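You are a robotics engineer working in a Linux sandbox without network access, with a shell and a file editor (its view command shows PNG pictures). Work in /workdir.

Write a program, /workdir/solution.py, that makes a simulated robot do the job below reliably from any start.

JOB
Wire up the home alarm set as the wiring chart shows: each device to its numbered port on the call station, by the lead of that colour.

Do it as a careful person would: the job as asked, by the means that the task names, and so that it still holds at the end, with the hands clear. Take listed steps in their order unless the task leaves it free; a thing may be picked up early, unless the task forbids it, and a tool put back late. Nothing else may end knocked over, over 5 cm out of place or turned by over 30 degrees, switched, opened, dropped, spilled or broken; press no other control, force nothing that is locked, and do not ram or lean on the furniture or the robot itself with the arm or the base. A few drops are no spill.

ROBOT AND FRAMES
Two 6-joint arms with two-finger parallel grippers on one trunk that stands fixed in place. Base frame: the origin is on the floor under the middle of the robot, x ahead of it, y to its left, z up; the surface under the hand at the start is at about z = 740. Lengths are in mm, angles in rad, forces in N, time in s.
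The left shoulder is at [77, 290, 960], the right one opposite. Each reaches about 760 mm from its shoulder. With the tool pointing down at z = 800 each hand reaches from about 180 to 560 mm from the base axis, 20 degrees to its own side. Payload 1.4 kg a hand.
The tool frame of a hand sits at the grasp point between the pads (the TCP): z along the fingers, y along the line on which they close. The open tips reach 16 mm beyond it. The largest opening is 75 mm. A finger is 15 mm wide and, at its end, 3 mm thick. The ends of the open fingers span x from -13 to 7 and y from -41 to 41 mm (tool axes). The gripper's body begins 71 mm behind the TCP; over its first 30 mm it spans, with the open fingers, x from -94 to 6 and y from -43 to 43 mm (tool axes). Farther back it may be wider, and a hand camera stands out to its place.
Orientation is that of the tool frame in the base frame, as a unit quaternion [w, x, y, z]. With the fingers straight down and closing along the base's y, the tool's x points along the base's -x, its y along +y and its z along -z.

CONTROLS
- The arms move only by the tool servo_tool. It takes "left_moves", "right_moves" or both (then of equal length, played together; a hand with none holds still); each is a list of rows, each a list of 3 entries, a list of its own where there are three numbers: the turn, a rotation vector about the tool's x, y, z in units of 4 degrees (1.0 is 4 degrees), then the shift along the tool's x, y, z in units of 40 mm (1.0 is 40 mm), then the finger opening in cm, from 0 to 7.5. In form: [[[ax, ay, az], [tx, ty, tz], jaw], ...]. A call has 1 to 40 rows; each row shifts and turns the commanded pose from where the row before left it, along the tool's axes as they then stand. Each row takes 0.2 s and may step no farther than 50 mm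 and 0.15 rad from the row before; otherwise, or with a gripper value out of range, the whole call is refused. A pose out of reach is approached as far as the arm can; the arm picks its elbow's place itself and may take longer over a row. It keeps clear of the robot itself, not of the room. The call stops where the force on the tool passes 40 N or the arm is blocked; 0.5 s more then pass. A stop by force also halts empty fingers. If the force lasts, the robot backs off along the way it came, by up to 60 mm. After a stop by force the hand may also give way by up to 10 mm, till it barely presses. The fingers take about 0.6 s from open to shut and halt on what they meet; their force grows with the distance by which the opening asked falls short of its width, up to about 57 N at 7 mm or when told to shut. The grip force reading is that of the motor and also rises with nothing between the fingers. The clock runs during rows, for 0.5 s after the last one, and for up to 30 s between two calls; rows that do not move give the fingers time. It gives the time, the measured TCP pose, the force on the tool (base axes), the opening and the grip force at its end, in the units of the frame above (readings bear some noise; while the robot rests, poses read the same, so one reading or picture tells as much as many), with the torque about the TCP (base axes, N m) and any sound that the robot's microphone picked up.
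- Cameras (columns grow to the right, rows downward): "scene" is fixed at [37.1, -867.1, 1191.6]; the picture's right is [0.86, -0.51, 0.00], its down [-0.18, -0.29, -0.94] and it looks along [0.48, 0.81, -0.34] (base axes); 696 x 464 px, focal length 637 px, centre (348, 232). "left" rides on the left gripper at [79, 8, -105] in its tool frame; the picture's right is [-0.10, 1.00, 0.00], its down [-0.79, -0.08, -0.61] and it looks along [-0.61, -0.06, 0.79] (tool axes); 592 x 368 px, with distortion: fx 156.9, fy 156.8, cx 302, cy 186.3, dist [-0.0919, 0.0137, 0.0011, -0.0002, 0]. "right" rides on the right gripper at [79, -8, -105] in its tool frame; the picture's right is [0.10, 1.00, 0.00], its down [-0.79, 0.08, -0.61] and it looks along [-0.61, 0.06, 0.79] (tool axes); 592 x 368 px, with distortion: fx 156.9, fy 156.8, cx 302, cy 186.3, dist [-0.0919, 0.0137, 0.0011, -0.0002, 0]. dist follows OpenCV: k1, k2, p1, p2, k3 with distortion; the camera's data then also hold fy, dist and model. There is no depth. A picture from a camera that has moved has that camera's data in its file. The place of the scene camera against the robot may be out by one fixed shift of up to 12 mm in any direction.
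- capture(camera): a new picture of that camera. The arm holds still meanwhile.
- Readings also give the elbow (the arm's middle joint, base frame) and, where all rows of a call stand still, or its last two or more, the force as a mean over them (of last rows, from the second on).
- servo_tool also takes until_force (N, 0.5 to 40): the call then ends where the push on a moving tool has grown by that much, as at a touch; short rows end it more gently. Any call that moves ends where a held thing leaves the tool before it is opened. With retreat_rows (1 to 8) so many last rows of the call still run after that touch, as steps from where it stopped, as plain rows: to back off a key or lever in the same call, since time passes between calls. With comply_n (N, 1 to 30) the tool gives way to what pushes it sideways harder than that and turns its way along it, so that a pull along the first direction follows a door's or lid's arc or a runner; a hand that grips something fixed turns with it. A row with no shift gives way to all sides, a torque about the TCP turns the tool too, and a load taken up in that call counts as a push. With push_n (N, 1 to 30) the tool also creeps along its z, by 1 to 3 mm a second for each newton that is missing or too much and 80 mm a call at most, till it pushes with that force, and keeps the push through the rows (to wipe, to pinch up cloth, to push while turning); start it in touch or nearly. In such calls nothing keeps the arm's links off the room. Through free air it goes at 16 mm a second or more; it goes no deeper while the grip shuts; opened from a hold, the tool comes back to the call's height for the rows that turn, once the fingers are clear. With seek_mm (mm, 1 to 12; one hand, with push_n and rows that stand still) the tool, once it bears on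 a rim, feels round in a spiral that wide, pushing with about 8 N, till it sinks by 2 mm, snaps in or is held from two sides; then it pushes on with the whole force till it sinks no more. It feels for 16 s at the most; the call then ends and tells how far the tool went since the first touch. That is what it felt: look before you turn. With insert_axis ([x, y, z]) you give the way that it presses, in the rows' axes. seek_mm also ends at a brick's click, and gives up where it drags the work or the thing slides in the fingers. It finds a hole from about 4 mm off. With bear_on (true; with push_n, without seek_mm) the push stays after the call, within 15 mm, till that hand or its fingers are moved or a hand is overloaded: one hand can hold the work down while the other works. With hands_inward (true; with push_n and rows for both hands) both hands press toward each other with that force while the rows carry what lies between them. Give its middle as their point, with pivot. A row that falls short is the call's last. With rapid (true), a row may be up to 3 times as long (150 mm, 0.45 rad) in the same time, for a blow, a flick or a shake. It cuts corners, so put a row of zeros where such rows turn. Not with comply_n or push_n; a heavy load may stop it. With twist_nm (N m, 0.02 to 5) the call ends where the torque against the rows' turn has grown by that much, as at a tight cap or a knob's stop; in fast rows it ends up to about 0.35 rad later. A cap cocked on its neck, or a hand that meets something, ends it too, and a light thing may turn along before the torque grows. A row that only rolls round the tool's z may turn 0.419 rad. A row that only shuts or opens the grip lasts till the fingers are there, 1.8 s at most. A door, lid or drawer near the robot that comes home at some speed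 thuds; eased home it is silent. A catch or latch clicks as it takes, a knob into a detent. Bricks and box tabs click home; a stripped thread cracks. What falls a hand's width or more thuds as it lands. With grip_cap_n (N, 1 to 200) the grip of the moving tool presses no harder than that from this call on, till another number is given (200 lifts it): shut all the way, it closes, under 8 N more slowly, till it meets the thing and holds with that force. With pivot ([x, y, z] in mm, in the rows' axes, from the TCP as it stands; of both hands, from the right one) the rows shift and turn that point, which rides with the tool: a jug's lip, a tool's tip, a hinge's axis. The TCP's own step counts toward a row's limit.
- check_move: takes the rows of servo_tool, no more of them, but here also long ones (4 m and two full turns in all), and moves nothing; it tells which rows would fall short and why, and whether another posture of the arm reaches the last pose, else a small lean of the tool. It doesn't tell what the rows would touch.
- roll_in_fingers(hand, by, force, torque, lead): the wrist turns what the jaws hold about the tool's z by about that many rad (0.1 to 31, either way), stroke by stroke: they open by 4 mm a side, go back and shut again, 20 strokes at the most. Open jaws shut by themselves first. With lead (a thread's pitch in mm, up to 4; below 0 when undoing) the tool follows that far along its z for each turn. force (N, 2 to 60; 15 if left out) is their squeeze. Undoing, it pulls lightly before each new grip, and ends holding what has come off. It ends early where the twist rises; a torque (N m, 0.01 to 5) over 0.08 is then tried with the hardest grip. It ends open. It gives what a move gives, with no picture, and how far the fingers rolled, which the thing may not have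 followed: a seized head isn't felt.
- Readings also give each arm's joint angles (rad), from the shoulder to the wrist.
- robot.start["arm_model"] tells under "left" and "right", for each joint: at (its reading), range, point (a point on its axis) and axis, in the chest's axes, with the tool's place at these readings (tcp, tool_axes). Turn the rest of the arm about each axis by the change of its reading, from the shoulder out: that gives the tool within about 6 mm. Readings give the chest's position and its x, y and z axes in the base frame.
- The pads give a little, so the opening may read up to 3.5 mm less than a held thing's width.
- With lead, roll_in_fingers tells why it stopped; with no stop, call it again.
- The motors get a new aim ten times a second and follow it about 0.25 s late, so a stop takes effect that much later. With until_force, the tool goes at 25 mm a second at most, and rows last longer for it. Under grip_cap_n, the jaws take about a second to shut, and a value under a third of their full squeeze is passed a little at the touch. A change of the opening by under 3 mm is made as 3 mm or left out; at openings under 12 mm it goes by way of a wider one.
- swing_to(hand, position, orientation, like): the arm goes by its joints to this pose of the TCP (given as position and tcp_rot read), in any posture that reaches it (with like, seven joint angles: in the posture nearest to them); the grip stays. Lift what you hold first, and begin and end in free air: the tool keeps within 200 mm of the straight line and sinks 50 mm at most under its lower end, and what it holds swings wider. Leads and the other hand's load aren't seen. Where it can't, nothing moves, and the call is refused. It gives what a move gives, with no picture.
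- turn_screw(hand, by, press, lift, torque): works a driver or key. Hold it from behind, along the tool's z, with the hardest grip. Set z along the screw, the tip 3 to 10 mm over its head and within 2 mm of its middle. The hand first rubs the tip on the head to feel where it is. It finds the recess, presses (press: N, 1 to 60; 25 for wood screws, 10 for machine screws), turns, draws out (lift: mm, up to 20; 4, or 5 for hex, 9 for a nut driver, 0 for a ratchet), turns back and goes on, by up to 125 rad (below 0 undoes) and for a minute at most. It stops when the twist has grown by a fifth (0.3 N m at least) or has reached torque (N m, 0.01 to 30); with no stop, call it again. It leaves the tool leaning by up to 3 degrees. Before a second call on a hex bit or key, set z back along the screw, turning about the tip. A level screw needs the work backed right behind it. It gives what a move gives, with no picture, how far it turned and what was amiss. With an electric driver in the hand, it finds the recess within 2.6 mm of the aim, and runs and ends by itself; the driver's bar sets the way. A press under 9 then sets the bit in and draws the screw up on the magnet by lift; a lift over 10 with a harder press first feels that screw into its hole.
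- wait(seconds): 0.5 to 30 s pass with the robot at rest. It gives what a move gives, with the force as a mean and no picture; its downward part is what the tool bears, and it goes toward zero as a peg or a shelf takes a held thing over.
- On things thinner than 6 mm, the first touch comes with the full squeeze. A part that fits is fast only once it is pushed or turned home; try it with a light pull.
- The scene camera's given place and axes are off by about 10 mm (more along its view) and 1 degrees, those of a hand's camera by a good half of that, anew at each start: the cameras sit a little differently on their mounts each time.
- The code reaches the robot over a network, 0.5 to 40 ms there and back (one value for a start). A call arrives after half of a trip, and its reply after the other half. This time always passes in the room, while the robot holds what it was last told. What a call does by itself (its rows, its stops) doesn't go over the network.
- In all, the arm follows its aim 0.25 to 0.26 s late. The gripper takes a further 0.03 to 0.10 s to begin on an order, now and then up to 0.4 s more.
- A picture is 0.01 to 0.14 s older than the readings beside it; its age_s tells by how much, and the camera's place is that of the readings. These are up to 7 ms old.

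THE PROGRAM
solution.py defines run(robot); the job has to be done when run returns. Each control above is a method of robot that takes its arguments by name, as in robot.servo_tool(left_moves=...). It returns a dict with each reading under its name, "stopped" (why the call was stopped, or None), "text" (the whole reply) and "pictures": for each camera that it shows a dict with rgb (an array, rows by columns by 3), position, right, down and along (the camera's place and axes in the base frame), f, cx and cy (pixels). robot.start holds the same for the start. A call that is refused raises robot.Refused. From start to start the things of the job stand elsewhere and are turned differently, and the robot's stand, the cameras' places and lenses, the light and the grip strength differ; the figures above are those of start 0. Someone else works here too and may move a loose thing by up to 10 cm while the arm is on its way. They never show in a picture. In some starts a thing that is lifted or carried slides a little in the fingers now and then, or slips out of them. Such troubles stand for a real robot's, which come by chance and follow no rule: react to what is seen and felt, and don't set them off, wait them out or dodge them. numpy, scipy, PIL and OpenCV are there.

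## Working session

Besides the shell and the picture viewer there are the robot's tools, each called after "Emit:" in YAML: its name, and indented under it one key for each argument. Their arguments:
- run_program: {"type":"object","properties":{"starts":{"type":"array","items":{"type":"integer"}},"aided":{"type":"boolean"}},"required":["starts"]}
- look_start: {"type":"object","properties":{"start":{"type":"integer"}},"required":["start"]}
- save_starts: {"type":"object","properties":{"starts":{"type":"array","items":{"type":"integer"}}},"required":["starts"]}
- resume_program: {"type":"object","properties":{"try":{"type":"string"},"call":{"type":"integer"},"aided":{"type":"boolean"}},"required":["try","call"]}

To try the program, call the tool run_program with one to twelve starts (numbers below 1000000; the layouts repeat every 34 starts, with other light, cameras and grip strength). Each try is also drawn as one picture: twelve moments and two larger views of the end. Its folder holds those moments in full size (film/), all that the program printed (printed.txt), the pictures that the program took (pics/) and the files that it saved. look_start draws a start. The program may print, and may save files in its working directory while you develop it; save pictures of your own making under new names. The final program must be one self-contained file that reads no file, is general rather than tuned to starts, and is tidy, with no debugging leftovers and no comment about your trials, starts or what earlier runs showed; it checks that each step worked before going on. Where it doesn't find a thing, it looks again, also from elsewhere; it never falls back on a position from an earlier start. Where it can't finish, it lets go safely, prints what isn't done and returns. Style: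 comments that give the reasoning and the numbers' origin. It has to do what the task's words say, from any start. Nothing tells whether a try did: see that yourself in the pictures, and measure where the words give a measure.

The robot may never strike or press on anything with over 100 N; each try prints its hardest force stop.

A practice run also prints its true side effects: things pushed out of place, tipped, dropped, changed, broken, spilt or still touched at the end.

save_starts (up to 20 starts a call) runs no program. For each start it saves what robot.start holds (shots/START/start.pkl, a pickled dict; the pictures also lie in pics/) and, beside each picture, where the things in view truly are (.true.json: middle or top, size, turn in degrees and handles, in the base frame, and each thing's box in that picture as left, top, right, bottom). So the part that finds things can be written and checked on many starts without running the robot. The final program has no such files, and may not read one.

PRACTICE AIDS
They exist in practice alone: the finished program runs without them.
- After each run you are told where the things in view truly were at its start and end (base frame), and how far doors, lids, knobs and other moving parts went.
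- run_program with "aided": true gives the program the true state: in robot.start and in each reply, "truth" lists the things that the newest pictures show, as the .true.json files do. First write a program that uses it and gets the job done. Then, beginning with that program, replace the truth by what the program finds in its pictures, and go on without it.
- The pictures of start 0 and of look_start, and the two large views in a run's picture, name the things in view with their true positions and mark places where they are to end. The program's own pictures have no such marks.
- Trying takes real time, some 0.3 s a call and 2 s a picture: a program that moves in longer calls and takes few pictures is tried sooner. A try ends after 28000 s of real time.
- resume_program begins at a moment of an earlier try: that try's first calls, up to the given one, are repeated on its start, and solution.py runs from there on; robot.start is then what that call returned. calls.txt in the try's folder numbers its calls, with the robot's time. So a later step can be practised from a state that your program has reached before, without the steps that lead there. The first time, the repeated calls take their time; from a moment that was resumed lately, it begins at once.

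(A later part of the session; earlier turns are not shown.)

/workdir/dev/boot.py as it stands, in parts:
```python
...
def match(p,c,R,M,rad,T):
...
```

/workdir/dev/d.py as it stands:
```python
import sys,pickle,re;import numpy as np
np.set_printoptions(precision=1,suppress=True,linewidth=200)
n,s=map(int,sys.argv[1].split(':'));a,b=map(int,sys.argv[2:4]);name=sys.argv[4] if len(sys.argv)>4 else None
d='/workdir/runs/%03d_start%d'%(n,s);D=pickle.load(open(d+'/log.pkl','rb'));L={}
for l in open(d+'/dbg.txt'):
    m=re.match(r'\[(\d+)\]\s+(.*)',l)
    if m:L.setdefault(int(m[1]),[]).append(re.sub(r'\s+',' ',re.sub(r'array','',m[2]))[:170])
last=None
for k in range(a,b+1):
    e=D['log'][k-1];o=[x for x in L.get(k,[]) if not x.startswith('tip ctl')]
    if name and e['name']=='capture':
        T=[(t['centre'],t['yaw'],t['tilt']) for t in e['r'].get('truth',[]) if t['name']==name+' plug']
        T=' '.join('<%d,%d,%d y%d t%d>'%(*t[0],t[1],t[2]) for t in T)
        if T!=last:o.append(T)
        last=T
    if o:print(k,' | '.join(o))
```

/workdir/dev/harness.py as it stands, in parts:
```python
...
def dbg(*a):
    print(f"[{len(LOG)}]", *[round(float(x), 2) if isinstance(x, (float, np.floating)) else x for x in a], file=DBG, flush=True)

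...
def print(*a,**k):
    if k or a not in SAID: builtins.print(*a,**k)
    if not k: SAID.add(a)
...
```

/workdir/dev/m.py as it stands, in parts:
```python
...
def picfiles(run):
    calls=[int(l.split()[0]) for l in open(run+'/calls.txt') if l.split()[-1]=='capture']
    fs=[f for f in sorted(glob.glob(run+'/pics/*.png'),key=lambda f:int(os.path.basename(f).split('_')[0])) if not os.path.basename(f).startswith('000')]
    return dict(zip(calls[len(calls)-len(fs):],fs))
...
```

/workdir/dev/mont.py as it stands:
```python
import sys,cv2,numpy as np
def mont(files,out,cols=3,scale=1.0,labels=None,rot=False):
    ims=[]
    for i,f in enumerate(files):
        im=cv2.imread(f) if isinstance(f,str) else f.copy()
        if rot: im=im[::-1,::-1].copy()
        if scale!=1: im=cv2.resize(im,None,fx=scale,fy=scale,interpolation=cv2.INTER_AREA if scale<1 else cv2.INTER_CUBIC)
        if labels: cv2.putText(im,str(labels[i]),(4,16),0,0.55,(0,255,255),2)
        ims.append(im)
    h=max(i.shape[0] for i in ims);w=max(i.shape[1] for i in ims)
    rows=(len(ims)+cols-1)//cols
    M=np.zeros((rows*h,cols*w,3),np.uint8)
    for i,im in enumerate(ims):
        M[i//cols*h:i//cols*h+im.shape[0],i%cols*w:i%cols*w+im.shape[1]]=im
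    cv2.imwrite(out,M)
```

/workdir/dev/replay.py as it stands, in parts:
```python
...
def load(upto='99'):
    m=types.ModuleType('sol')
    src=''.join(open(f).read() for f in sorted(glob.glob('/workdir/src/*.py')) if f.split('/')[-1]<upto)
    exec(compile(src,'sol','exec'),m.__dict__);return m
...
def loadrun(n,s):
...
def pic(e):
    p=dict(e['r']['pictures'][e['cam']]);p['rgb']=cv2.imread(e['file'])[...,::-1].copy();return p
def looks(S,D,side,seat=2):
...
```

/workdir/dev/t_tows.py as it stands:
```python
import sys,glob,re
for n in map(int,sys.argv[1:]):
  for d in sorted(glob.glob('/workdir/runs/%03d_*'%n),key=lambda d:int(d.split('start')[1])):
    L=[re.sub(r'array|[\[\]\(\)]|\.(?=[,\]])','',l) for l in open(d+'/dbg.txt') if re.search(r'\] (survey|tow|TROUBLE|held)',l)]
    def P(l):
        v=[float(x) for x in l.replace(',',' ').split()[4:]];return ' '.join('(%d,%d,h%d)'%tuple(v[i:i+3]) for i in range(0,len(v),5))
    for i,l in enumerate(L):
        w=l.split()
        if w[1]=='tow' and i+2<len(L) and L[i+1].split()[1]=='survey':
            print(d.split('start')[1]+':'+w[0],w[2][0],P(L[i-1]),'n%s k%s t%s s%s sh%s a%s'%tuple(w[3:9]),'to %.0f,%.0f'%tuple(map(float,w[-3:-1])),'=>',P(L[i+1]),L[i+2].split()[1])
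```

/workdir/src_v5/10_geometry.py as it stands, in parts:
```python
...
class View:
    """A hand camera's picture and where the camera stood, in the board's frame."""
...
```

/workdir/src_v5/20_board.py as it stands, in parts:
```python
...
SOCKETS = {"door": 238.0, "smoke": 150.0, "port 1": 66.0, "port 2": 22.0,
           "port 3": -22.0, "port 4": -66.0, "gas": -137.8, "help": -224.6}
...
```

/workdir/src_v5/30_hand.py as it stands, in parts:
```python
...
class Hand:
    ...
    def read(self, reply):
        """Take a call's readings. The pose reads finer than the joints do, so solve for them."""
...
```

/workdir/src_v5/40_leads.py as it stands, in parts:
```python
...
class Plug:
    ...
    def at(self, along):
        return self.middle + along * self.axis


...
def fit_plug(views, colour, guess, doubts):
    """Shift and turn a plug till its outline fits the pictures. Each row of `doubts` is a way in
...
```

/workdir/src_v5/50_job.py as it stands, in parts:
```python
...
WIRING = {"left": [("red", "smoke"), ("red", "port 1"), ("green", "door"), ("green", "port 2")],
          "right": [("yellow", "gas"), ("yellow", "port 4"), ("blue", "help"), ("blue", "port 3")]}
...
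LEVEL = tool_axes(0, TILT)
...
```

Emit:
run_program:
  starts: [100,211,322,433,544,655,766,877,988,1099]

```text
start 100: the program ran to its end; ended at 481 s after 330 calls; force stops 0; side effects: none; picture: runs/031_start100/film.png
truly, at the start (base frame, mm): green lead middle [476.0, 390.0, 743.0]; green plug middle [579.0, 357.0, 746.0], turned -94.0 degrees; red lead middle [263.0, 184.0, 740.0]; red plug middle [364.0, 227.0, 746.0], turned -81.0 degrees; red plug middle [372.0, 176.0, 746.0], turned -81.0 degrees; yellow lead middle [263.0, -236.0, 740.0]; yellow plug middle [372.0, -231.0, 746.0], turned -101.0 degrees; yellow plug middle [362.0, -282.0, 746.0], turned -101.0 degrees; blue lead middle [527.0, -408.0, 743.0]; blue plug middle [631.0, -439.0, 746.0], turned -121.0 degrees; blue plug middle [605.0, -484.0, 746.0], turned -121.0 degrees; medicine cup middle [370.0, -590.0, 760.0], turned -90.0 degrees; air filter middle [395.0, -690.0, 754.0], turned -90.0 degrees; mist baffle middle [475.0, -580.0, 754.0], turned -90.0 degrees; chestnut bar middle [495.0, 630.0, 748.0], turned -2.0 degrees
truly, at the end (base frame, mm): green lead middle [388.0, 79.0, 767.0]; green plug middle [463.0, -28.0, 774.0], turned -90.0 degrees; green plug middle [463.0, 188.0, 774.0], turned -89.0 degrees; red lead middle [368.0, 56.0, 759.0]; red plug middle [463.0, 16.0, 774.0], turned -90.0 degrees; red plug middle [463.0, 100.0, 774.0], turned -90.0 degrees; yellow lead middle [366.0, -149.0, 759.0]; yellow plug middle [463.0, -188.0, 774.0], turned -90.0 degrees; yellow plug middle [463.0, -116.0, 774.0], turned -90.0 degrees; blue lead middle [386.0, -174.0, 766.0]; blue plug middle [463.0, -275.0, 774.0], turned -90.0 degrees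; blue plug middle [463.0, -72.0, 774.0], turned -89.0 degrees; medicine cup middle [370.0, -590.0, 760.0], turned -90.0 degrees; mist baffle middle [475.0, -580.0, 754.0], turned -90.0 degrees; air filter middle [395.0, -690.0, 754.0], turned -90.0 degrees; chestnut bar middle [495.0, 630.0, 748.0], turned -2.0 degrees
All eight plugs are home.

start 211: the program ran to its end; ended at 462 s after 313 calls; force stops 0; side effects: none; picture: runs/031_start211/film.png
truly, at the start (base frame, mm): green lead middle [681.0, 454.0, 743.0]; green plug middle [789.0, 440.0, 746.0], turned -112.0 degrees; green plug middle [770.0, 391.0, 746.0], turned -112.0 degrees; red lead middle [340.0, 390.0, 742.0]; red plug middle [442.0, 429.0, 746.0], turned -83.0 degrees; red plug middle [448.0, 377.0, 746.0], turned -83.0 degrees; yellow lead middle [335.0, -145.0, 742.0]; yellow plug middle [444.0, -144.0, 746.0], turned -103.0 degrees; yellow plug middle [432.0, -195.0, 746.0], turned -103.0 degrees; blue lead middle [498.0, -333.0, 743.0]; blue plug middle [605.0, -353.0, 746.0], turned -115.0 degrees; blue plug middle [583.0, -401.0, 746.0], turned -115.0 degrees; medicine cup middle [420.0, -490.0, 760.0], turned -90.0 degrees; air filter middle [445.0, -590.0, 754.0], turned -90.0 degrees; mist baffle middle [525.0, -480.0, 754.0], turned -90.0 degrees
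truly, at the end (base frame, mm): green lead middle [437.0, 180.0, 767.0]; green plug middle [513.0, 72.0, 774.0], turned -90.0 degrees; green plug middle [513.0, 288.0, 774.0], turned -90.0 degrees; red lead middle [417.0, 158.0, 759.0]; red plug middle [513.0, 116.0, 774.0], turned -90.0 degrees; red plug middle [513.0, 200.0, 774.0], turned -90.0 degrees; yellow lead middle [416.0, -50.0, 759.0]; yellow plug middle [513.0, -88.0, 774.0], turned -90.0 degrees; yellow plug middle [513.0, -16.0, 774.0], turned -90.0 degrees; blue lead middle [435.0, -73.0, 766.0]; blue plug middle [513.0, -175.0, 774.0], turned -90.0 degrees; blue plug middle [513.0, 28.0, 774.0], turned -90.0 degrees; medicine cup middle [420.0, -490.0, 760.0], turned -90.0 degrees; mist baffle middle [525.0, -480.0, 754.0], turned -90.0 degrees; air filter middle [445.0, -590.0, 754.0], turned -90.0 degrees
All eight plugs are home.

start 322: the program ran to its end; ended at 471 s after 317 calls; force stops 0; side effects: none; picture: runs/031_start322/film.png
truly, at the start (base frame, mm): green lead middle [506.0, 322.0, 743.0]; green plug middle [593.0, 387.0, 746.0], turned -67.0 degrees; green plug middle [614.0, 339.0, 746.0], turned -67.0 degrees; red lead middle [274.0, 241.0, 741.0]; red plug middle [380.0, 266.0, 746.0], turned -90.0 degrees; red plug middle [380.0, 214.0, 746.0], turned -90.0 degrees; yellow lead middle [406.0, -381.0, 743.0]; yellow plug middle [511.0, -352.0, 746.0], turned -89.0 degrees; yellow plug middle [512.0, -404.0, 746.0], turned -89.0 degrees; blue lead middle [529.0, -535.0, 743.0]; blue plug middle [615.0, -484.0, 746.0], turned -59.0 degrees; blue plug middle [642.0, -528.0, 746.0], turned -59.0 degrees; medicine cup middle [370.0, -590.0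, 760.0], turned -90.0 degrees; mist baffle middle [475.0, -580.0, 754.0], turned -90.0 degrees; air filter middle [395.0, -690.0, 754.0], turned -90.0 degrees
truly, at the end (base frame, mm): green lead middle [386.0, 80.0, 766.0]; green plug middle [463.0, -28.0, 774.0], turned -90.0 degrees; green plug middle [463.0, 188.0, 774.0], turned -90.0 degrees; red lead middle [367.0, 58.0, 758.0]; red plug middle [463.0, 16.0, 774.0], turned -90.0 degrees; red plug middle [463.0, 100.0, 774.0], turned -90.0 degrees; yellow lead middle [367.0, -147.0, 759.0]; yellow plug middle [463.0, -188.0, 774.0], turned -90.0 degrees; yellow plug middle [463.0, -116.0, 774.0], turned -90.0 degrees; blue lead middle [385.0, -173.0, 768.0]; blue plug middle [463.0, -275.0, 774.0], turned -90.0 degrees; blue plug middle [463.0, -72.0, 774.0], turned -90.0 degrees; medicine cup middle [370.0, -590.0, 760.0], turned -90.0 degrees; mist baffle middle [475.0, -580.0, 754.0], turned -90.0 degrees; chestnut bar middle [495.0, 630.0, 748.0], turned -2.0 degrees; air filter middle [395.0, -690.0, 754.0], turned -90.0 degrees
All eight plugs are home.

start 433: the program ran to its end; ended at 446 s after 301 calls; force stops 0; side effects: none; picture: runs/031_start433/film.png
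truly, at the start (base frame, mm): green lead middle [530.0, 356.0, 743.0]; green plug middle [608.0, 432.0, 746.0], turned -60.0 degrees; green plug middle [634.0, 387.0, 746.0], turned -60.0 degrees; red lead middle [315.0, 265.0, 743.0]; red plug middle [422.0, 281.0, 746.0], turned -95.0 degrees; red plug middle [418.0, 230.0, 746.0], turned -95.0 degrees; yellow lead middle [326.0, -223.0, 743.0]; yellow plug middle [433.0, -204.0, 746.0], turned -94.0 degrees; yellow plug middle [430.0, -256.0, 746.0], turned -94.0 degrees; blue lead middle [541.0, -414.0, 743.0]; blue plug middle [644.0, -379.0, 746.0], turned -85.0 degrees; blue plug middle [648.0, -430.0, 746.0], turned -85.0 degrees; medicine cup middle [370.0, -540.0, 760.0], turned -90.0 degrees; air filter middle [395.0, -640.0, 754.0], turned -90.0 degrees; mist baffle middle [475.0, -530.0, 754.0], turned -90.0 degrees; chestnut bar middle [495.0, 680.0, 748.0], turned -2.0 degrees
truly, at the end (base frame, mm): green lead middle [387.0, 130.0, 766.0]; green plug middle [463.0, 22.0, 774.0], turned -90.0 degrees; green plug middle [463.0, 238.0, 774.0], turned -90.0 degrees; red lead middle [367.0, 108.0, 759.0]; red plug middle [463.0, 66.0, 774.0], turned -91.0 degrees; red plug middle [463.0, 150.0, 774.0], turned -90.0 degrees; yellow lead middle [366.0, -102.0, 759.0]; yellow plug middle [463.0, -138.0, 774.0], turned -90.0 degrees; yellow plug middle [463.0, -66.0, 774.0], turned -90.0 degrees; blue lead middle [386.0, -123.0, 766.0]; blue plug middle [463.0, -225.0, 774.0], turned -90.0 degrees; blue plug middle [463.0, -22.0, 774.0], turned -90.0 degrees; medicine cup middle [370.0, -540.0, 760.0], turned -90.0 degrees; mist baffle middle [475.0, -530.0, 754.0], turned -90.0 degrees; air filter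 middle [395.0, -640.0, 754.0], turned -90.0 degrees; chestnut bar middle [495.0, 680.0, 748.0], turned -2.0 degrees
All eight plugs are home.

start 544: the program ran to its end; ended at 510 s after 327 calls; force stops 0; side effects: none; picture: runs/031_start544/film.png
truly, at the start (base frame, mm): green lead middle [483.0, 311.0, 743.0]; green plug middle [567.0, 359.0, 746.0], turned -57.0 degrees; red lead middle [293.0, 310.0, 742.0]; red plug middle [402.0, 301.0, 746.0], turned -109.0 degrees; red plug middle [385.0, 251.0, 746.0], turned -109.0 degrees; yellow lead middle [296.0, -213.0, 742.0]; yellow plug middle [405.0, -217.0, 746.0], turned -105.0 degrees; yellow plug middle [391.0, -267.0, 746.0], turned -105.0 degrees; blue lead middle [517.0, -450.0, 743.0]; blue plug middle [618.0, -407.0, 746.0], turned -81.0 degrees; blue plug middle [626.0, -458.0, 746.0], turned -81.0 degrees; wiring chart middle [732.0, -122.0, 873.0], turned -83.0 degrees
truly, at the end (base frame, mm): green lead middle [389.0, 128.0, 767.0]; green plug middle [463.0, 22.0, 774.0], turned -91.0 degrees; green plug middle [463.0, 238.0, 774.0], turned -89.0 degrees; red lead middle [367.0, 108.0, 759.0]; red plug middle [463.0, 66.0, 774.0], turned -90.0 degrees; red plug middle [463.0, 150.0, 774.0], turned -90.0 degrees; yellow lead middle [366.0, -100.0, 759.0]; yellow plug middle [463.0, -138.0, 774.0], turned -90.0 degrees; yellow plug middle [463.0, -66.0, 774.0], turned -90.0 degrees; blue lead middle [384.0, -124.0, 766.0]; blue plug middle [462.0, -225.0, 774.0], turned -90.0 degrees; blue plug middle [463.0, -22.0, 774.0], turned -89.0 degrees; medicine cup middle [370.0, -540.0, 760.0], turned -90.0 degrees; mist baffle middle [475.0, -530.0, 754.0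], turned -90.0 degrees; air filter middle [395.0, -640.0, 754.0], turned -90.0 degrees; chestnut bar middle [495.0, 680.0, 748.0], turned -2.0 degrees
All eight plugs are home.

start 655: the program ran to its end; ended at 452 s after 301 calls; force stops 0; side effects: none; picture: runs/031_start655/film.png
truly, at the start (base frame, mm): green lead middle [487.0, 282.0, 743.0]; green plug middle [588.0, 323.0, 746.0], turned -82.0 degrees; red lead middle [320.0, 171.0, 743.0]; red plug middle [427.0, 191.0, 746.0], turned -93.0 degrees; red plug middle [424.0, 140.0, 746.0], turned -93.0 degrees; yellow lead middle [371.0, -454.0, 743.0]; yellow plug middle [471.0, -411.0, 746.0], turned -81.0 degrees; yellow plug middle [479.0, -462.0, 746.0], turned -81.0 degrees; blue lead middle [634.0, -515.0, 743.0]; blue plug middle [700.0, -429.0, 746.0], turned -52.0 degrees; blue plug middle [732.0, -470.0, 746.0], turned -52.0 degrees
truly, at the end (base frame, mm): green lead middle [386.0, 30.0, 766.0]; green plug middle [463.0, -78.0, 774.0], turned -91.0 degrees; green plug middle [463.0, 138.0, 774.0], turned -90.0 degrees; red lead middle [367.0, 9.0, 759.0]; red plug middle [463.0, -34.0, 774.0], turned -91.0 degrees; red plug middle [463.0, 50.0, 774.0], turned -90.0 degrees; yellow lead middle [366.0, -202.0, 758.0]; yellow plug middle [463.0, -238.0, 774.0], turned -90.0 degrees; yellow plug middle [463.0, -166.0, 774.0], turned -90.0 degrees; blue lead middle [384.0, -223.0, 766.0]; blue plug middle [463.0, -325.0, 774.0], turned -90.0 degrees; blue plug middle [463.0, -122.0, 774.0], turned -90.0 degrees; medicine cup middle [370.0, -640.0, 760.0], turned -90.0 degrees; chestnut bar middle [495.0, 580.0, 748.0], turned -2.0 degrees; mist baffle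 middle [475.0, -630.0, 754.0], turned -90.0 degrees; air filter middle [395.0, -740.0, 754.0], turned -90.0 degrees
All eight plugs are home.

start 766: the program ran to its end; ended at 506 s after 342 calls; force stops 0; side effects: none; picture: runs/031_start766/film.png
truly, at the start (base frame, mm): green lead middle [615.0, 342.0, 743.0]; green plug middle [722.0, 360.0, 746.0], turned -94.0 degrees; red lead middle [366.0, 323.0, 743.0]; red plug middle [475.0, 320.0, 746.0], turned -105.0 degrees; red plug middle [462.0, 270.0, 746.0], turned -105.0 degrees; yellow lead middle [429.0, -374.0, 743.0]; yellow plug middle [538.0, -374.0, 746.0], turned -104.0 degrees; yellow plug middle [525.0, -425.0, 746.0], turned -104.0 degrees; blue lead middle [612.0, -530.0, 743.0]; blue plug middle [702.0, -469.0, 746.0], turned -70.0 degrees; blue plug middle [720.0, -518.0, 746.0], turned -70.0 degrees; medicine cup middle [370.0, -590.0, 760.0], turned -90.0 degrees; mist baffle middle [475.0, -580.0, 754.0], turned -90.0 degrees; air filter middle [395.0, -690.0, 754.0], turned -90.0 degrees; chestnut bar middle [495.0, 630.0, 748.0], turned -2.0 degrees
truly, at the end (base frame, mm): green lead middle [385.0, 80.0, 766.0]; green plug middle [463.0, -28.0, 774.0], turned -90.0 degrees; green plug middle [463.0, 188.0, 774.0], turned -90.0 degrees; red lead middle [367.0, 58.0, 759.0]; red plug middle [463.0, 16.0, 774.0], turned -90.0 degrees; red plug middle [463.0, 100.0, 774.0], turned -90.0 degrees; yellow lead middle [366.0, -152.0, 759.0]; yellow plug middle [463.0, -188.0, 774.0], turned -90.0 degrees; yellow plug middle [463.0, -116.0, 774.0], turned -90.0 degrees; blue lead middle [384.0, -173.0, 767.0]; blue plug middle [463.0, -275.0, 774.0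], turned -90.0 degrees; blue plug middle [463.0, -72.0, 774.0], turned -90.0 degrees; medicine cup middle [370.0, -590.0, 760.0], turned -90.0 degrees; mist baffle middle [475.0, -580.0, 754.0], turned -90.0 degrees; air filter middle [395.0, -690.0, 754.0], turned -90.0 degrees; chestnut bar middle [495.0, 630.0, 748.0], turned -2.0 degrees
All eight plugs are home.

start 877: the program ran to its end; ended at 542 s after 347 calls; force stops 0; side effects: none; picture: runs/031_start877/film.png
truly, at the start (base frame, mm): green lead middle [500.0, 367.0, 743.0]; green plug middle [585.0, 435.0, 746.0], turned -65.0 degrees; green plug middle [607.0, 388.0, 746.0], turned -65.0 degrees; red lead middle [296.0, 396.0, 742.0]; red plug middle [404.0, 379.0, 746.0], turned -113.0 degrees; red plug middle [383.0, 331.0, 746.0], turned -113.0 degrees; yellow lead middle [358.0, -217.0, 743.0]; yellow plug middle [465.0, -235.0, 746.0], turned -113.0 degrees; yellow plug middle [445.0, -283.0, 746.0], turned -113.0 degrees; blue lead middle [570.0, -380.0, 743.0]; blue plug middle [660.0, -318.0, 746.0], turned -70.0 degrees; blue plug middle [678.0, -367.0, 746.0], turned -70.0 degrees; medicine cup middle [370.0, -490.0, 760.0], turned -90.0 degrees; air filter middle [395.0, -590.0, 754.0], turned -90.0 degrees; mist baffle middle [475.0, -480.0, 754.0], turned -90.0 degrees; wiring chart middle [705.0, 124.0, 873.0], turned -90.0 degrees
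truly, at the end (base frame, mm): green lead middle [389.0, 180.0, 766.0]; green plug middle [463.0, 72.0, 774.0], turned -91.0 degrees; green plug middle [463.0, 288.0, 774.0], turned -89.0 degrees; red lead middle [367.0, 158.0, 759.0]; red plug middle [463.0, 116.0, 774.0], turned -90.0 degrees; red plug middle [463.0, 200.0, 774.0], turned -90.0 degrees; yellow lead middle [382.0, -16.0, 758.0]; yellow plug middle [463.0, -16.0, 774.0], turned -90.0 degrees; yellow plug middle [463.0, -88.0, 774.0], turned -90.0 degrees; blue lead middle [382.0, -74.0, 766.0]; blue plug middle [463.0, -175.0, 774.0], turned -90.0 degrees; blue plug middle [463.0, 28.0, 774.0], turned -90.0 degrees; medicine cup middle [370.0, -490.0, 760.0], turned -90.0 degrees; mist baffle middle [475.0, -480.0, 754.0], turned -90.0 degrees; air filter middle [395.0, -590.0, 754.0], turned -90.0 degrees
All eight plugs are home.

start 988: the program ran to its end; ended at 504 s after 348 calls; force stops 0; side effects: none; picture: runs/031_start988/film.png
truly, at the start (base frame, mm): green lead middle [514.0, 317.0, 743.0]; green plug middle [618.0, 349.0, 746.0], turned -86.0 degrees; green plug middle [621.0, 297.0, 746.0], turned -86.0 degrees; red lead middle [372.0, 275.0, 743.0]; red plug middle [472.0, 318.0, 746.0], turned -80.0 degrees; red plug middle [481.0, 267.0, 746.0], turned -80.0 degrees; yellow lead middle [392.0, -420.0, 743.0]; yellow plug middle [485.0, -364.0, 746.0], turned -73.0 degrees; yellow plug middle [500.0, -414.0, 746.0], turned -73.0 degrees; blue lead middle [546.0, -480.0, 743.0]; blue plug middle [654.0, -493.0, 746.0], turned -111.0 degrees; blue plug middle [635.0, -541.0, 746.0], turned -111.0 degrees; medicine cup middle [370.0, -590.0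, 760.0], turned -90.0 degrees; mist baffle middle [475.0, -580.0, 754.0], turned -90.0 degrees; air filter middle [395.0, -690.0, 754.0], turned -90.0 degrees; chestnut bar middle [495.0, 630.0, 748.0], turned -2.0 degrees
truly, at the end (base frame, mm): green lead middle [386.0, 80.0, 766.0]; green plug middle [463.0, -28.0, 774.0], turned -90.0 degrees; green plug middle [463.0, 188.0, 774.0], turned -90.0 degrees; red lead middle [367.0, 58.0, 759.0]; red plug middle [463.0, 16.0, 774.0], turned -90.0 degrees; red plug middle [463.0, 100.0, 774.0], turned -90.0 degrees; yellow lead middle [366.0, -153.0, 759.0]; yellow plug middle [463.0, -188.0, 774.0], turned -90.0 degrees; yellow plug middle [463.0, -116.0, 774.0], turned -90.0 degrees; blue lead middle [384.0, -173.0, 767.0]; blue plug middle [463.0, -275.0, 774.0], turned -90.0 degrees; blue plug middle [463.0, -72.0, 774.0], turned -90.0 degrees; medicine cup middle [370.0, -590.0, 760.0], turned -90.0 degrees; mist baffle middle [475.0, -580.0, 754.0], turned -90.0 degrees; air filter middle [395.0, -690.0, 754.0], turned -90.0 degrees; chestnut bar middle [495.0, 630.0, 748.0], turned -2.0 degrees
All eight plugs are home.

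start 1099: the program ran to its end; ended at 471 s after 312 calls; force stops 0; side effects: none; picture: runs/031_start1099/film.png
truly, at the start (base frame, mm): green lead middle [378.0, 456.0, 743.0]; green plug middle [487.0, 461.0, 746.0], turned -101.0 degrees; green plug middle [477.0, 410.0, 746.0], turned -101.0 degrees; red lead middle [364.0, 342.0, 743.0]; red plug middle [471.0, 367.0, 746.0], turned -91.0 degrees; red plug middle [470.0, 315.0, 746.0], turned -91.0 degrees; yellow lead middle [307.0, -307.0, 743.0]; yellow plug middle [413.0, -285.0, 746.0], turned -93.0 degrees; yellow plug middle [412.0, -340.0, 746.0], turned -93.0 degrees; blue lead middle [437.0, -349.0, 743.0]; blue plug middle [535.0, -302.0, 746.0], turned -79.0 degrees; blue plug middle [545.0, -353.0, 746.0], turned -78.0 degrees; wiring chart middle [711.0, -44.0, 873.0], turned -92.0 degrees
truly, at the end (base frame, mm): green lead middle [387.0, 130.0, 766.0]; green plug middle [463.0, 22.0, 774.0], turned -90.0 degrees; green plug middle [463.0, 238.0, 774.0], turned -90.0 degrees; red lead middle [380.0, 77.0, 759.0]; red plug middle [463.0, 150.0, 774.0], turned -90.0 degrees; red plug middle [463.0, 66.0, 774.0], turned -90.0 degrees; yellow lead middle [366.0, -102.0, 759.0]; yellow plug middle [463.0, -138.0, 774.0], turned -90.0 degrees; yellow plug middle [463.0, -66.0, 774.0], turned -90.0 degrees; blue lead middle [384.0, -123.0, 766.0]; blue plug middle [463.0, -225.0, 774.0], turned -90.0 degrees; blue plug middle [463.0, -22.0, 774.0], turned -90.0 degrees; medicine cup middle [370.0, -540.0, 760.0], turned -90.0 degrees; mist baffle middle [475.0, -530.0, 754.0], turned -90.0 degrees; air filter middle [395.0, -640.0, 754.0], turned -90.0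 degrees; chestnut bar middle [495.0, 680.0, 748.0], turned -2.0 degrees
All eight plugs are home.
```

```bash
cd /workdir; python dev/sum.py 31 | cut -c1-600; python dev/d.py 30:64 455 530 blue | grep -v "tip" | cut -c1-230
```

```text
100: 32:stop(blocked) S S 71:tow g S S 181:no 183:no 189:gap4.6/1.01 S S 237:tow b 251:handy 0 21 S S 314:gap3.1/0.92 (330 calls)
211: S S 69:tow g S 133:MISS S S S 216:tow b S S 306:gap3.7/1.0 (313 calls)
322: S S 69:tow g S 131:MISS S 158:tow y S S 230:tow b S S (317 calls)
433: S S 71:tow g S S S S 208:tow b 243:no S S (301 calls)
544: S S 71:tow g 106:no 108:no 114:gap6.1/0.95 S S S S 223:tow b 260:no 262:no 268:gap3.9/1.01 273:no S S (327 calls)
655: S S 71:gap-0.4/0.59 75:tow g S 115:gap1.6/0.5 S S S 214:tow b S S 289:gap0.9/0.39 (301 calls)
766: S S 73:tow g S S 157:tow y S S 231:tow b 247:tow b S S 328:gap3.6/0.79 (342 calls)
877: S 66:no 68:no 74:gap4.9/0.9 S 88:tow g 125:no 127:no 133:gap4.2/0.85 S S 182:handy 1 30 S S 240:tow b 256:tow b 272:handy 0 21 S S 329:gap4.0/0.86 (347 calls)
988: 13:handy 0 21 39:MISS 47:MISS S 67:tow r S 120:tow g S S S S 261:tow b S S (348 calls)
1099: 13:handy 1 30 S S S S S 164:tow y S 208:tow b 247:no 249:no S S 307:gap3.4/0.99 (312 calls)
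ctl mean [-0.5 -0.1 -0.3] sd [1.1 1.  1.1] max [3.4 3.4 3.8]
down mean [-0.1  0.   2.9] sd [1.2 1.1 0.8] bad 2 of 106
455 down [-0.9 0.4 3.1] [-7.7 3.7 11.4]
458 held [ 13.4 0. -11.5] 0.12 10.7 | <463,-225,774 y-90 t89> <399,-391,747 y-133 t91>
462 TROUBLE DROP port 3 1.0 | TROUBLE dropped on purpose
467 gap port 3 [1.2 0.1 0.1] 0.0 7 | <463,-225,774 y-90 t90> <407,-55,750 y-30 t70>
469 gap port 3 [-9.3 4.4 1. ] 0.0 9
475 survey blue 3 [(([-69., -58.]), 57, 0.94, 47)] | tow blue 0 13 25 25 1 0 1 [ -91.7 -102.7 18. ] [-117.8 -429.8 23. ]
477 cord 0.02 [5.3 0. 0. ] | TROUBLE the blue cord is no longer where it was seen
486 survey blue 3 [(([-70., -56.]), 59, 0.86, 47)] | TROUBLE the blue lead cannot be taken anywhere
495 survey blue 3 [(([-71., -59.]), 57, 0.86, 47)] | TROUBLE the blue lead cannot be taken anywhere
504 survey blue 3 [(([-70., -58.]), 57, 0.92, 47)] | TROUBLE the blue lead cannot be taken anywhere
513 survey blue 3 [(([-70., -57.]), 58, 0.89, 47)] | TROUBLE the blue lead cannot be taken anywhere
524 survey blue 4 [(([-70., -58.]), 58, 0.93, 47)] | tow blue 0 13 25 -25 1 0 1 [-102.8 -94.7 18. ] [-116.9 -396.4 23. ]
526 cord 0.21 [-3.9 6.3 0. ] | TROUBLE the blue cord is no longer where it was seen
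```

```bash
cd /workdir; python dev/m.py 3 h 30:64 467 471 473 475 477 486
```

```text
(no output)
```

View /workdir/view/m.png

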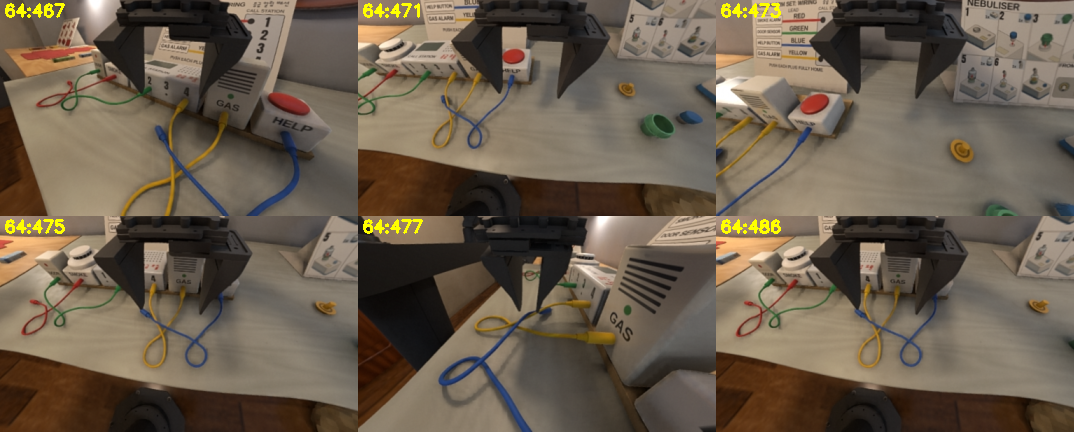

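```bash
cd /workdir; cat dev/t_held.py | head -40; cat dev/replay.py; cat > /tmp/crop.py <<'EOF'
import sys;sys.path.insert(0,'/workdir/dev')
from m import *
ims=[];names=[]
for n,s,c in [(30,64,120),(30,64,126),(30,64,32),(29,33,133),(29,33,139),(29,33,28),(29,33,280),(29,33,378)]:
    P=picfiles('/workdir/runs/%03d_start%s'%(n,s));c=max(k for k in P if k<=c)
    im=cv2.imread(P[c])[::-1,::-1];ims.append(cv2.resize(im[155:215,255:325],None,fx=4.5,fy=4.5,interpolation=cv2.INTER_CUBIC));names.append(f'{s}:{c}')
mont(ims,'/workdir/view/m.png',4,1.0,names)
EOF
python /tmp/crop.py
```

```text
import sys;sys.path.insert(0,'dev')
from replay import *
from mont import mont
S=load();ims=[]
for n,s,T in ((8,0,45),(9,0,42),(9,6,42),(10,6,42)):
    D=loadrun(n,s);T0=S.tool_axes(0,T);o=[]
    for H,v in looks(S,D,'left',3):
        if not 9<H.width<12:continue
        p,R=H.pose;m0=np.array([13,0,-12.3])@T0;ax=R@(np.array([1.,0,0])@T0)
        g=S.Plug(p+R@m0,np.degrees(np.arctan2(ax[1],ax[0])),np.degrees(np.arcsin(ax[2])))
        f=S.fit_plug([v],'red',g,[[*(0.5*S.ahead(g.heading+90)),0,0],[0,0,3,0,0]])
        o.append(str(v.e["num"])+str(((f.middle-p)@R@T0.T)[1:].round(1)))
        c=np.rint(v.project(g.middle)).astype(int);a=S.tint(v,'red')[0][c[1]-16:c[1]+12,c[0]-12:c[0]+12][::-1,::-1]
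        ims.append(cv2.resize(np.uint8(np.clip(a*500,0,255))[...,None].repeat(3,2),None,fx=5,fy=5,interpolation=cv2.INTER_NEAREST))

    print(n,s,*o)
import sys,glob,pickle,types,time
import numpy as np
np.set_printoptions(suppress=True,linewidth=200,precision=2)
def load(upto='99'):
    m=types.ModuleType('sol')
    src=''.join(open(f).read() for f in sorted(glob.glob('/workdir/src/*.py')) if f.split('/')[-1]<upto)
    exec(compile(src,'sol','exec'),m.__dict__);return m
class Fake:
    def __init__(s,start): s.start=start
    def capture(s,camera): return dict(pictures={camera:s.pic})
import cv2
def loadrun(n,s):
    sys.path.insert(0,'/workdir/dev')
    from m import picfiles
    run='/workdir/runs/%03d_start%d'%(n,s);D=pickle.load(open(run+'/log.pkl','rb'));P=picfiles(run)
    num=0;last=D['start']
    for e in D['log']:
        num+=1;e['num']=num
        if e['name']=='capture': e['file']=P.get(num);e['last']=last;e['cam']=e['kw']['camera']
        elif 'r' in e and 'left_position' in e['r']: last=e['r']
    return D
def pic(e):
    p=dict(e['r']['pictures'][e['cam']]);p['rgb']=cv2.imread(e['file'])[...,::-1].copy();return p
def looks(S,D,side,seat=2):
    rb=Fake(D['start']);H=S.Hand(rb,side);found=False;k=0
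    for e in D['log']:
        if e['name']=='capture' and e['cam']==side:
            H.read(e['last']);rb.pic=pic(e);H.before=H.pose;v=H.look(not found);found|=bool(v.marks);v.e=e
            if k==seat+1: H.seat_ok=H.learn_seat(v)
            k+=1
            yield H,v
```

View /workdir/view/m.png

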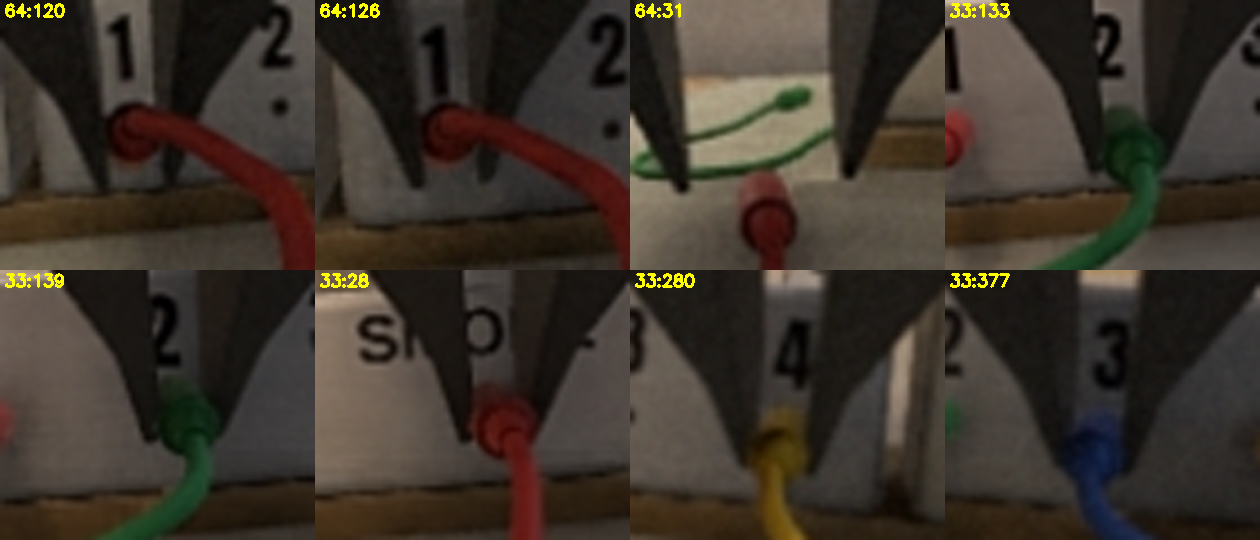

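```bash
cd /workdir; cat > dev/mk_held.py <<'EOF'
# store views of held plugs (first look before the socket, and AIMED) with the true plug in the hand's level frame
import sys,re;sys.path.insert(0,'dev')
from replay import *
S=load();OUT=[]
for a in sys.argv[2:]:
    n,s=map(int,a.split(':'));D=loadrun(n,s);L=open('/workdir/runs/%03d_start%d/dbg.txt'%(n,s)).read().splitlines()
    fin=[t for e in D['log'][-60:] for t in e.get('r',{}).get('truth',[]) if t['name']=='yellow plug' and t['centre'][2]>770]
    fx=475 if fin[-1]['centre'][0]<490 else 525;fy=50*round((min(t['centre'][1] for t in fin)+138)/50)
    aimed={int(m[1]):m[2] for m in (re.match(r'\[(\d+)\] AIMED (.*) \[',l) for l in L) if m}
    for side in ('left','right'):
        last=[]
        for H,v in looks(S,D,side):
            last=(last+[(v,H.pose,H.width)])[-6:]
            if v.e['num'] in aimed:
                sock=aimed[v.e['num']];colour=[c for c,x in S.WIRING[side] if x==sock][0]
                for w,pose,width in last[-2:]:
                    T=[t for t in w.e['r']['truth'] if t['name']==colour+' plug' and abs(t['centre'][1]-fy-S.SOCKETS[sock])<9 and t['centre'][2]>765]
                    if T: OUT.append(dict(id=(n,s,w.e['num']),colour=colour,e=w.e,cam=w.pose,pose=pose,middle=np.array(T[0]['centre'])-[fx,fy,740],pitch=T[0]['tilt']-90))
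            if v.e['num']>650:break
pickle.dump(OUT,open(sys.argv[1],'wb'));print(len(OUT))
EOF
(python dev/mk_held.py /tmp/H1.pkl 30:64 30:60 30:61 30:62 30:63 30:65 29:33 28:51 > /tmp/h1.txt 2>&1 &); python dev/mk_held.py /tmp/H2.pkl 29:25 29:27 29:28 29:29 29:31 29:32 28:49 28:56; sleep 30; cat /tmp/h1.txt
```

```text
160
166
```

```bash
cd /workdir; cat > dev/t_held2.py <<'EOF'
import sys;sys.path.insert(0,'dev')
from replay import *
S=load();H=pickle.load(open('/tmp/H1.pkl','rb'))+pickle.load(open('/tmp/H2.pkl','rb'));R=[]
for h in H:
    v=S.View(pic(h['e']),h['cam']);p,T=h['pose'];F=T@S.LEVEL.T
    ax=F[:,0];g=S.Plug(p+F@[13,0,-11.3],np.degrees(np.arctan2(ax[1],ax[0])),np.degrees(np.arcsin(ax[2])))
    row=[h['pitch'],h['middle'][2]+28*np.sin(np.radians(h['pitch']))]
    tip=lambda f:f.at(28)[2]
    row+=[g.pitch,tip(g)]
    for doubts in ([[0,.7,0,0,0],[0,0,2,0,0],[0,0,0,0,8]],[[0,.7,0,0,0],[0,0,.5,0,0],[0,0,2,0,-8]],[[0,.7,0,0,0],[0,0,2,0,0],[0,0,0,0,8],[0,0,0,2,0]]):
        f=S.fit_plug([v],h['colour'],g,doubts);row+=[f.pitch,tip(f)]
    R.append(row)
R=np.array(R);big=np.abs(R[:,0])>2.5
for i in range(2,R.shape[1],2):
    e=R[:,i:i+2]-R[:,:2];print('pitch err',np.percentile(e[~big,0],[0,5,50,95,100]),'tip err',np.percentile(e[~big,1],[0,5,50,95,100]))
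for h,r in zip(H,R):
    if abs(r[0])>2.5:print(h['id'],h['colour'],r.round(1))
EOF
python dev/t_held2.py | head -40
```

```text
pitch err [-2.35 -1.17 -0.04  0.97  2.23] tip err [-3.14 -1.29 -0.15  0.74  1.32]
pitch err [-12.37  -8.21  -2.67   2.45   6.11] tip err [-9.38 -5.82 -2.11  1.06  4.03]
pitch err [-10.7   -5.94  -1.88   1.66   5.54] tip err [-7.23 -3.78 -1.1   0.7   1.63]
pitch err [-13.7   -8.54  -3.84   1.17  15.53] tip err [-8.54 -5.71 -2.64  0.43 12.18]
(30, 64, 124) red [-15.   30.8  -0.3  34.3  -6.2  35.5 -10.5  33.1 -10.8  32.2]
(30, 64, 126) red [-15.   31.8  -0.1  35.8  -5.9  37.2 -10.4  34.1  -9.9  34.3]
(30, 64, 138) red [-15.   28.8  -0.2  32.5  -5.7  33.9 -12.1  29.5 -11.2  30.2]
(30, 64, 140) red [-15.   29.8   0.1  33.9  -5.8  35.2 -10.   32.5 -10.9  31.5]
(30, 64, 152) red [-15.   34.8   0.1  38.3  -5.7  39.6 -10.2  36.9 -10.2  37.2]
(30, 64, 154) red [-15.   34.8   0.1  38.   -5.7  39.5 -11.3  35.4 -10.   36.3]
(30, 64, 607) red [-17.   29.8   0.2  34.9  -8.4  34.9 -12.1  32.   -2.6  39.3]
(30, 64, 609) red [-17.   30.8   0.2  35.5   3.7  40.9  -1.7  39.5  -3.2  39.6]
(30, 64, 615) red [-17.   30.8   0.4  35.8  -6.7  38.3 -15.1  32.5  -3.4  39.6]
(30, 64, 617) red [-17.   28.8  -0.2  33.4  -2.5  37.4  -4.8  37.   -2.7  37.9]
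(30, 64, 623) red [-17.   29.8  -0.   35.   -7.1  37.6  -7.   37.7  -3.2  39. ]
(30, 64, 625) red [-17.   32.8   0.4  37.5  -6.1  40.1  -6.3  39.9  -2.9  41.7]
(29, 33, 137) green [ 3.  39.5 -0.6 37.2 -3.4 35.4 -3.  35.8 -3.4 35.5]
(29, 33, 139) green [ 4.  41.   0.  38.7 -2.2 36.8 -1.4 37.4 -2.1 37. ]
(29, 33, 145) green [ 4.  39.   0.2 36.6 -3.  34.6 -2.  35.4 -3.  34.7]
(29, 33, 147) green [ 4.  37.  -0.1 35.  -4.3 32.2 -4.2 32.5 -4.4 32.1]
(29, 33, 155) green [ 4.  45.   0.2 42.6 -1.7 40.5 -0.6 41.4 -1.4 40.8]
(29, 33, 157) green [ 4.  43.  -0.1 40.9 -1.4 39.3 -0.5 40.1 -0.7 39.9]
(29, 25, 213) green [ -4.   33.    0.   34.4  -9.7  29.2  -5.8  32.9 -11.2  29. ]
(29, 25, 215) green [ -3.   35.5   0.2  35.8 -12.6  29.4  -5.7  34.3  -7.9  32.9]
(29, 25, 223) green [ -3.   32.5   0.2  33.2 -11.1  27.4  -4.2  32.2  -8.   29.9]
(29, 25, 225) green [-3.  33.5  0.3 33.8 -7.6 29.5 -4.8 32.6 -8.5 29.9]
(29, 25, 237) green [-4.  38.   0.  38.8 -1.6 40.3 -4.8 37.9 -8.6 35.8]
(29, 25, 239) green [-3.  39.5  0.4 40.  -5.6 37.1 -4.6 37.4 -7.5 36.9]
```

```bash
cd /workdir; python dev/t_tows.py 30 | cut -c1-150
```

```text
60:11 r (116,313,h7) (108,363,h9) n1 k25 t10 s0 sh1 a50 to -177,404 => (-67,385,h-15) (-57,323,h-10) held
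60:114 g (239,287,h-29) n0 k33 t42 s0 sh1 a50 to -186,254 => (-34,352,h26) (-37,297,h29) held
61:73 g (108,383,h24) (130,335,h24) n1 k25 t10 s0 sh1 a50 to -177,407 => (-68,384,h-16) (-53,326,h-11) held
61:205 y (-43,-187,h-59) n0 k9 t0 s-25 sh1 a0 to -98,-337 => (-88,-335,h-72) TROUBLE
61:260 b (182,-369,h20) (200,-418,h21) n1 k27 t10 s0 sh1 a50 to -184,-407 => (-47,-362,h-4) (-59,-383,h15) held
62:60 r (-57,89,h-47) n0 k9 t10 s-25 sh1 a0 to -98,349 => (-66,354,h26) held
62:111 g (194,383,h9) (201,331,h7) n1 k27 t10 s25 sh1 a50 to -186,406 => (-40,326,h-7) (-64,409,h1) held
62:258 b (214,-377,h9) n0 k25 t25 s-25 sh1 a50 to -178,-254 => (-95,-367,h-32) (-92,-322,h-42) held
63:64 r (-38,129,h-19) n0 k23 t10 s0 sh1 a0 to -167,289 => (-81,291,h21) held
63:110 g (60,455,h15) (74,405,h16) n0 k25 t10 s0 sh1 a50 to -177,260 => (-78,383,h29) (-74,302,h22) held
63:287 y (-38,-71,h32) n0 k13 t10 s25 sh1 a0 to -118,-218 => (-63,-206,h-4) held
64:13 r (15,314,h12) (5,365,h12) n0 k17 t0 s0 sh1 a50 to -138,248 => (-69,273,h26) (-49,345,h12) held
64:78 r (-50,136,h20) n0 k17 t10 s-25 sh1 a0 to -134,325 => (-99,264,h92) tow
64:93 r (-99,264,h92) n0 k9 t10 s0 sh1 a0 to -98,350 => (-86,309,h77) held
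64:172 r (-52,71,h22) n0 k13 t10 s0 sh1 a0 to -117,326 => (-65,323,h1) tow
64:202 r (-65,323,h1) n0 k27 t10 s155 sh1 a0 to -127,238 => (-53,312,h20) tow
64:236 g (152,352,h-1) (155,299,h-1) n1 k25 t10 s0 sh1 a50 to -177,450 => (-54,344,h-19) (-64,427,h-11) held
64:364 y (-52,-186,h-16) n0 k17 t10 s-25 sh1 a0 to -137,-336 => (-73,-364,h-65) held
64:408 b (87,-478,h27) (51,-437,h23) n0 k19 t10 s0 sh1 a50 to -147,-243 => (-51,-270,h-4) (-74,-390,h-34) held
64:546 r (-77,281,h85) n0 k5 t10 s0 sh1 a0 to -78,330 => (-74,316,h64) tow
64:568 r (-74,316,h64) n0 k7 t10 s0 sh1 a0 to -88,330 => (-73,323,h69) held
64:651 r (-27,67,h25) n0 k19 t42 s-25 sh1 a0 to -145,326 => (-29,65,h28) (105,-361,h86) tow
64:676 r (-29,65,h28) (105,-361,h86) n0 k21 t25 s0 sh0 a0 to -151,318 => (-32,65,h20) (104,-360,h85) (-41,50,h-143) tow
64:704 r (-32,65,h20) (104,-360,h85) (-41,50,h-143) n0 k19 t25 s0 sh0 a0 to -145,337 => (-33,57,h25) (-10,111,h-176) (-44,45,h-151) (105,-361,h87) (-7
64:759 b (-12,-182,h178) (-71,-59,h57) n0 k39 t25 s25 sh0.5 a0 to -64,-286 => (-76,-58,h64) (-12,-182,h-180) tow
64:865 b (-76,-58,h64) (-114,-169,h-19) (-122,-184,h-114) n0 k13 t25 s-25 sh1 a0 to -118,-359 => (-33,58,h14) (105,-359,h84) (-11,111,h-176) (-43,43,h
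64:903 r (-33,58,h14) (105,-359,h84) (-11,111,h-176) (-43,43,h-146) n0 k17 t42 s-25 sh0 a0 to -141,344 => (-37,57,h24) (106,-362,h87) tow
64:952 r (-99,227,h-11) n0 k9 t10 s0 sh1 a0 to -98,330 => (-59,268,h65) (-12,112,h-178) (104,-360,h86) tow
64:976 r (-59,268,h65) (-12,112,h-178) (104,-360,h86) n0 k1 t10 s0 sh1 a0 to -58,350 => (-72,301,h81) (104,-360,h83) (-84,200,h-3) tow
64:1000 r (-72,301,h81) (104,-360,h83) (-84,200,h-3) n0 k5 t10 s25 sh1 a0 to -78,310 => (-71,301,h76) (105,-360,h86) (-85,200,h1) tow
64:1024 r (-71,301,h76) (105,-360,h86) (-85,200,h1) n0 k7 t10 s0 sh1 a0 to -88,330 => (-80,311,h80) tow
64:1048 r (-80,311,h80) n0 k7 t10 s0 sh1 a0 to -88,350 => (-78,-58,h61) (-12,-183,h180) tow
65:11 r (44,298,h-4) (47,349,h-3) n1 k25 t10 s0 sh1 a50 to -177,405 => (-61,317,h-16) (-68,377,h-21) held
65:112 g (238,350,h-19) (256,399,h-19) n1 k25 t42 s0 sh1 a50 to -183,407 => (-60,348,h4) (-77,375,h-15) held
65:292 b (233,-369,h-2) (233,-318,h-1) n1 k29 t10 s-25 sh1 a50 to -175,-406 => (-34,-400,h7) (-14,-333,h7) held
65:361 b (-50,-299,h-28) n0 k9 t10 s0 sh1 a0 to -98,-424 => (-80,-438,h-59) held
```

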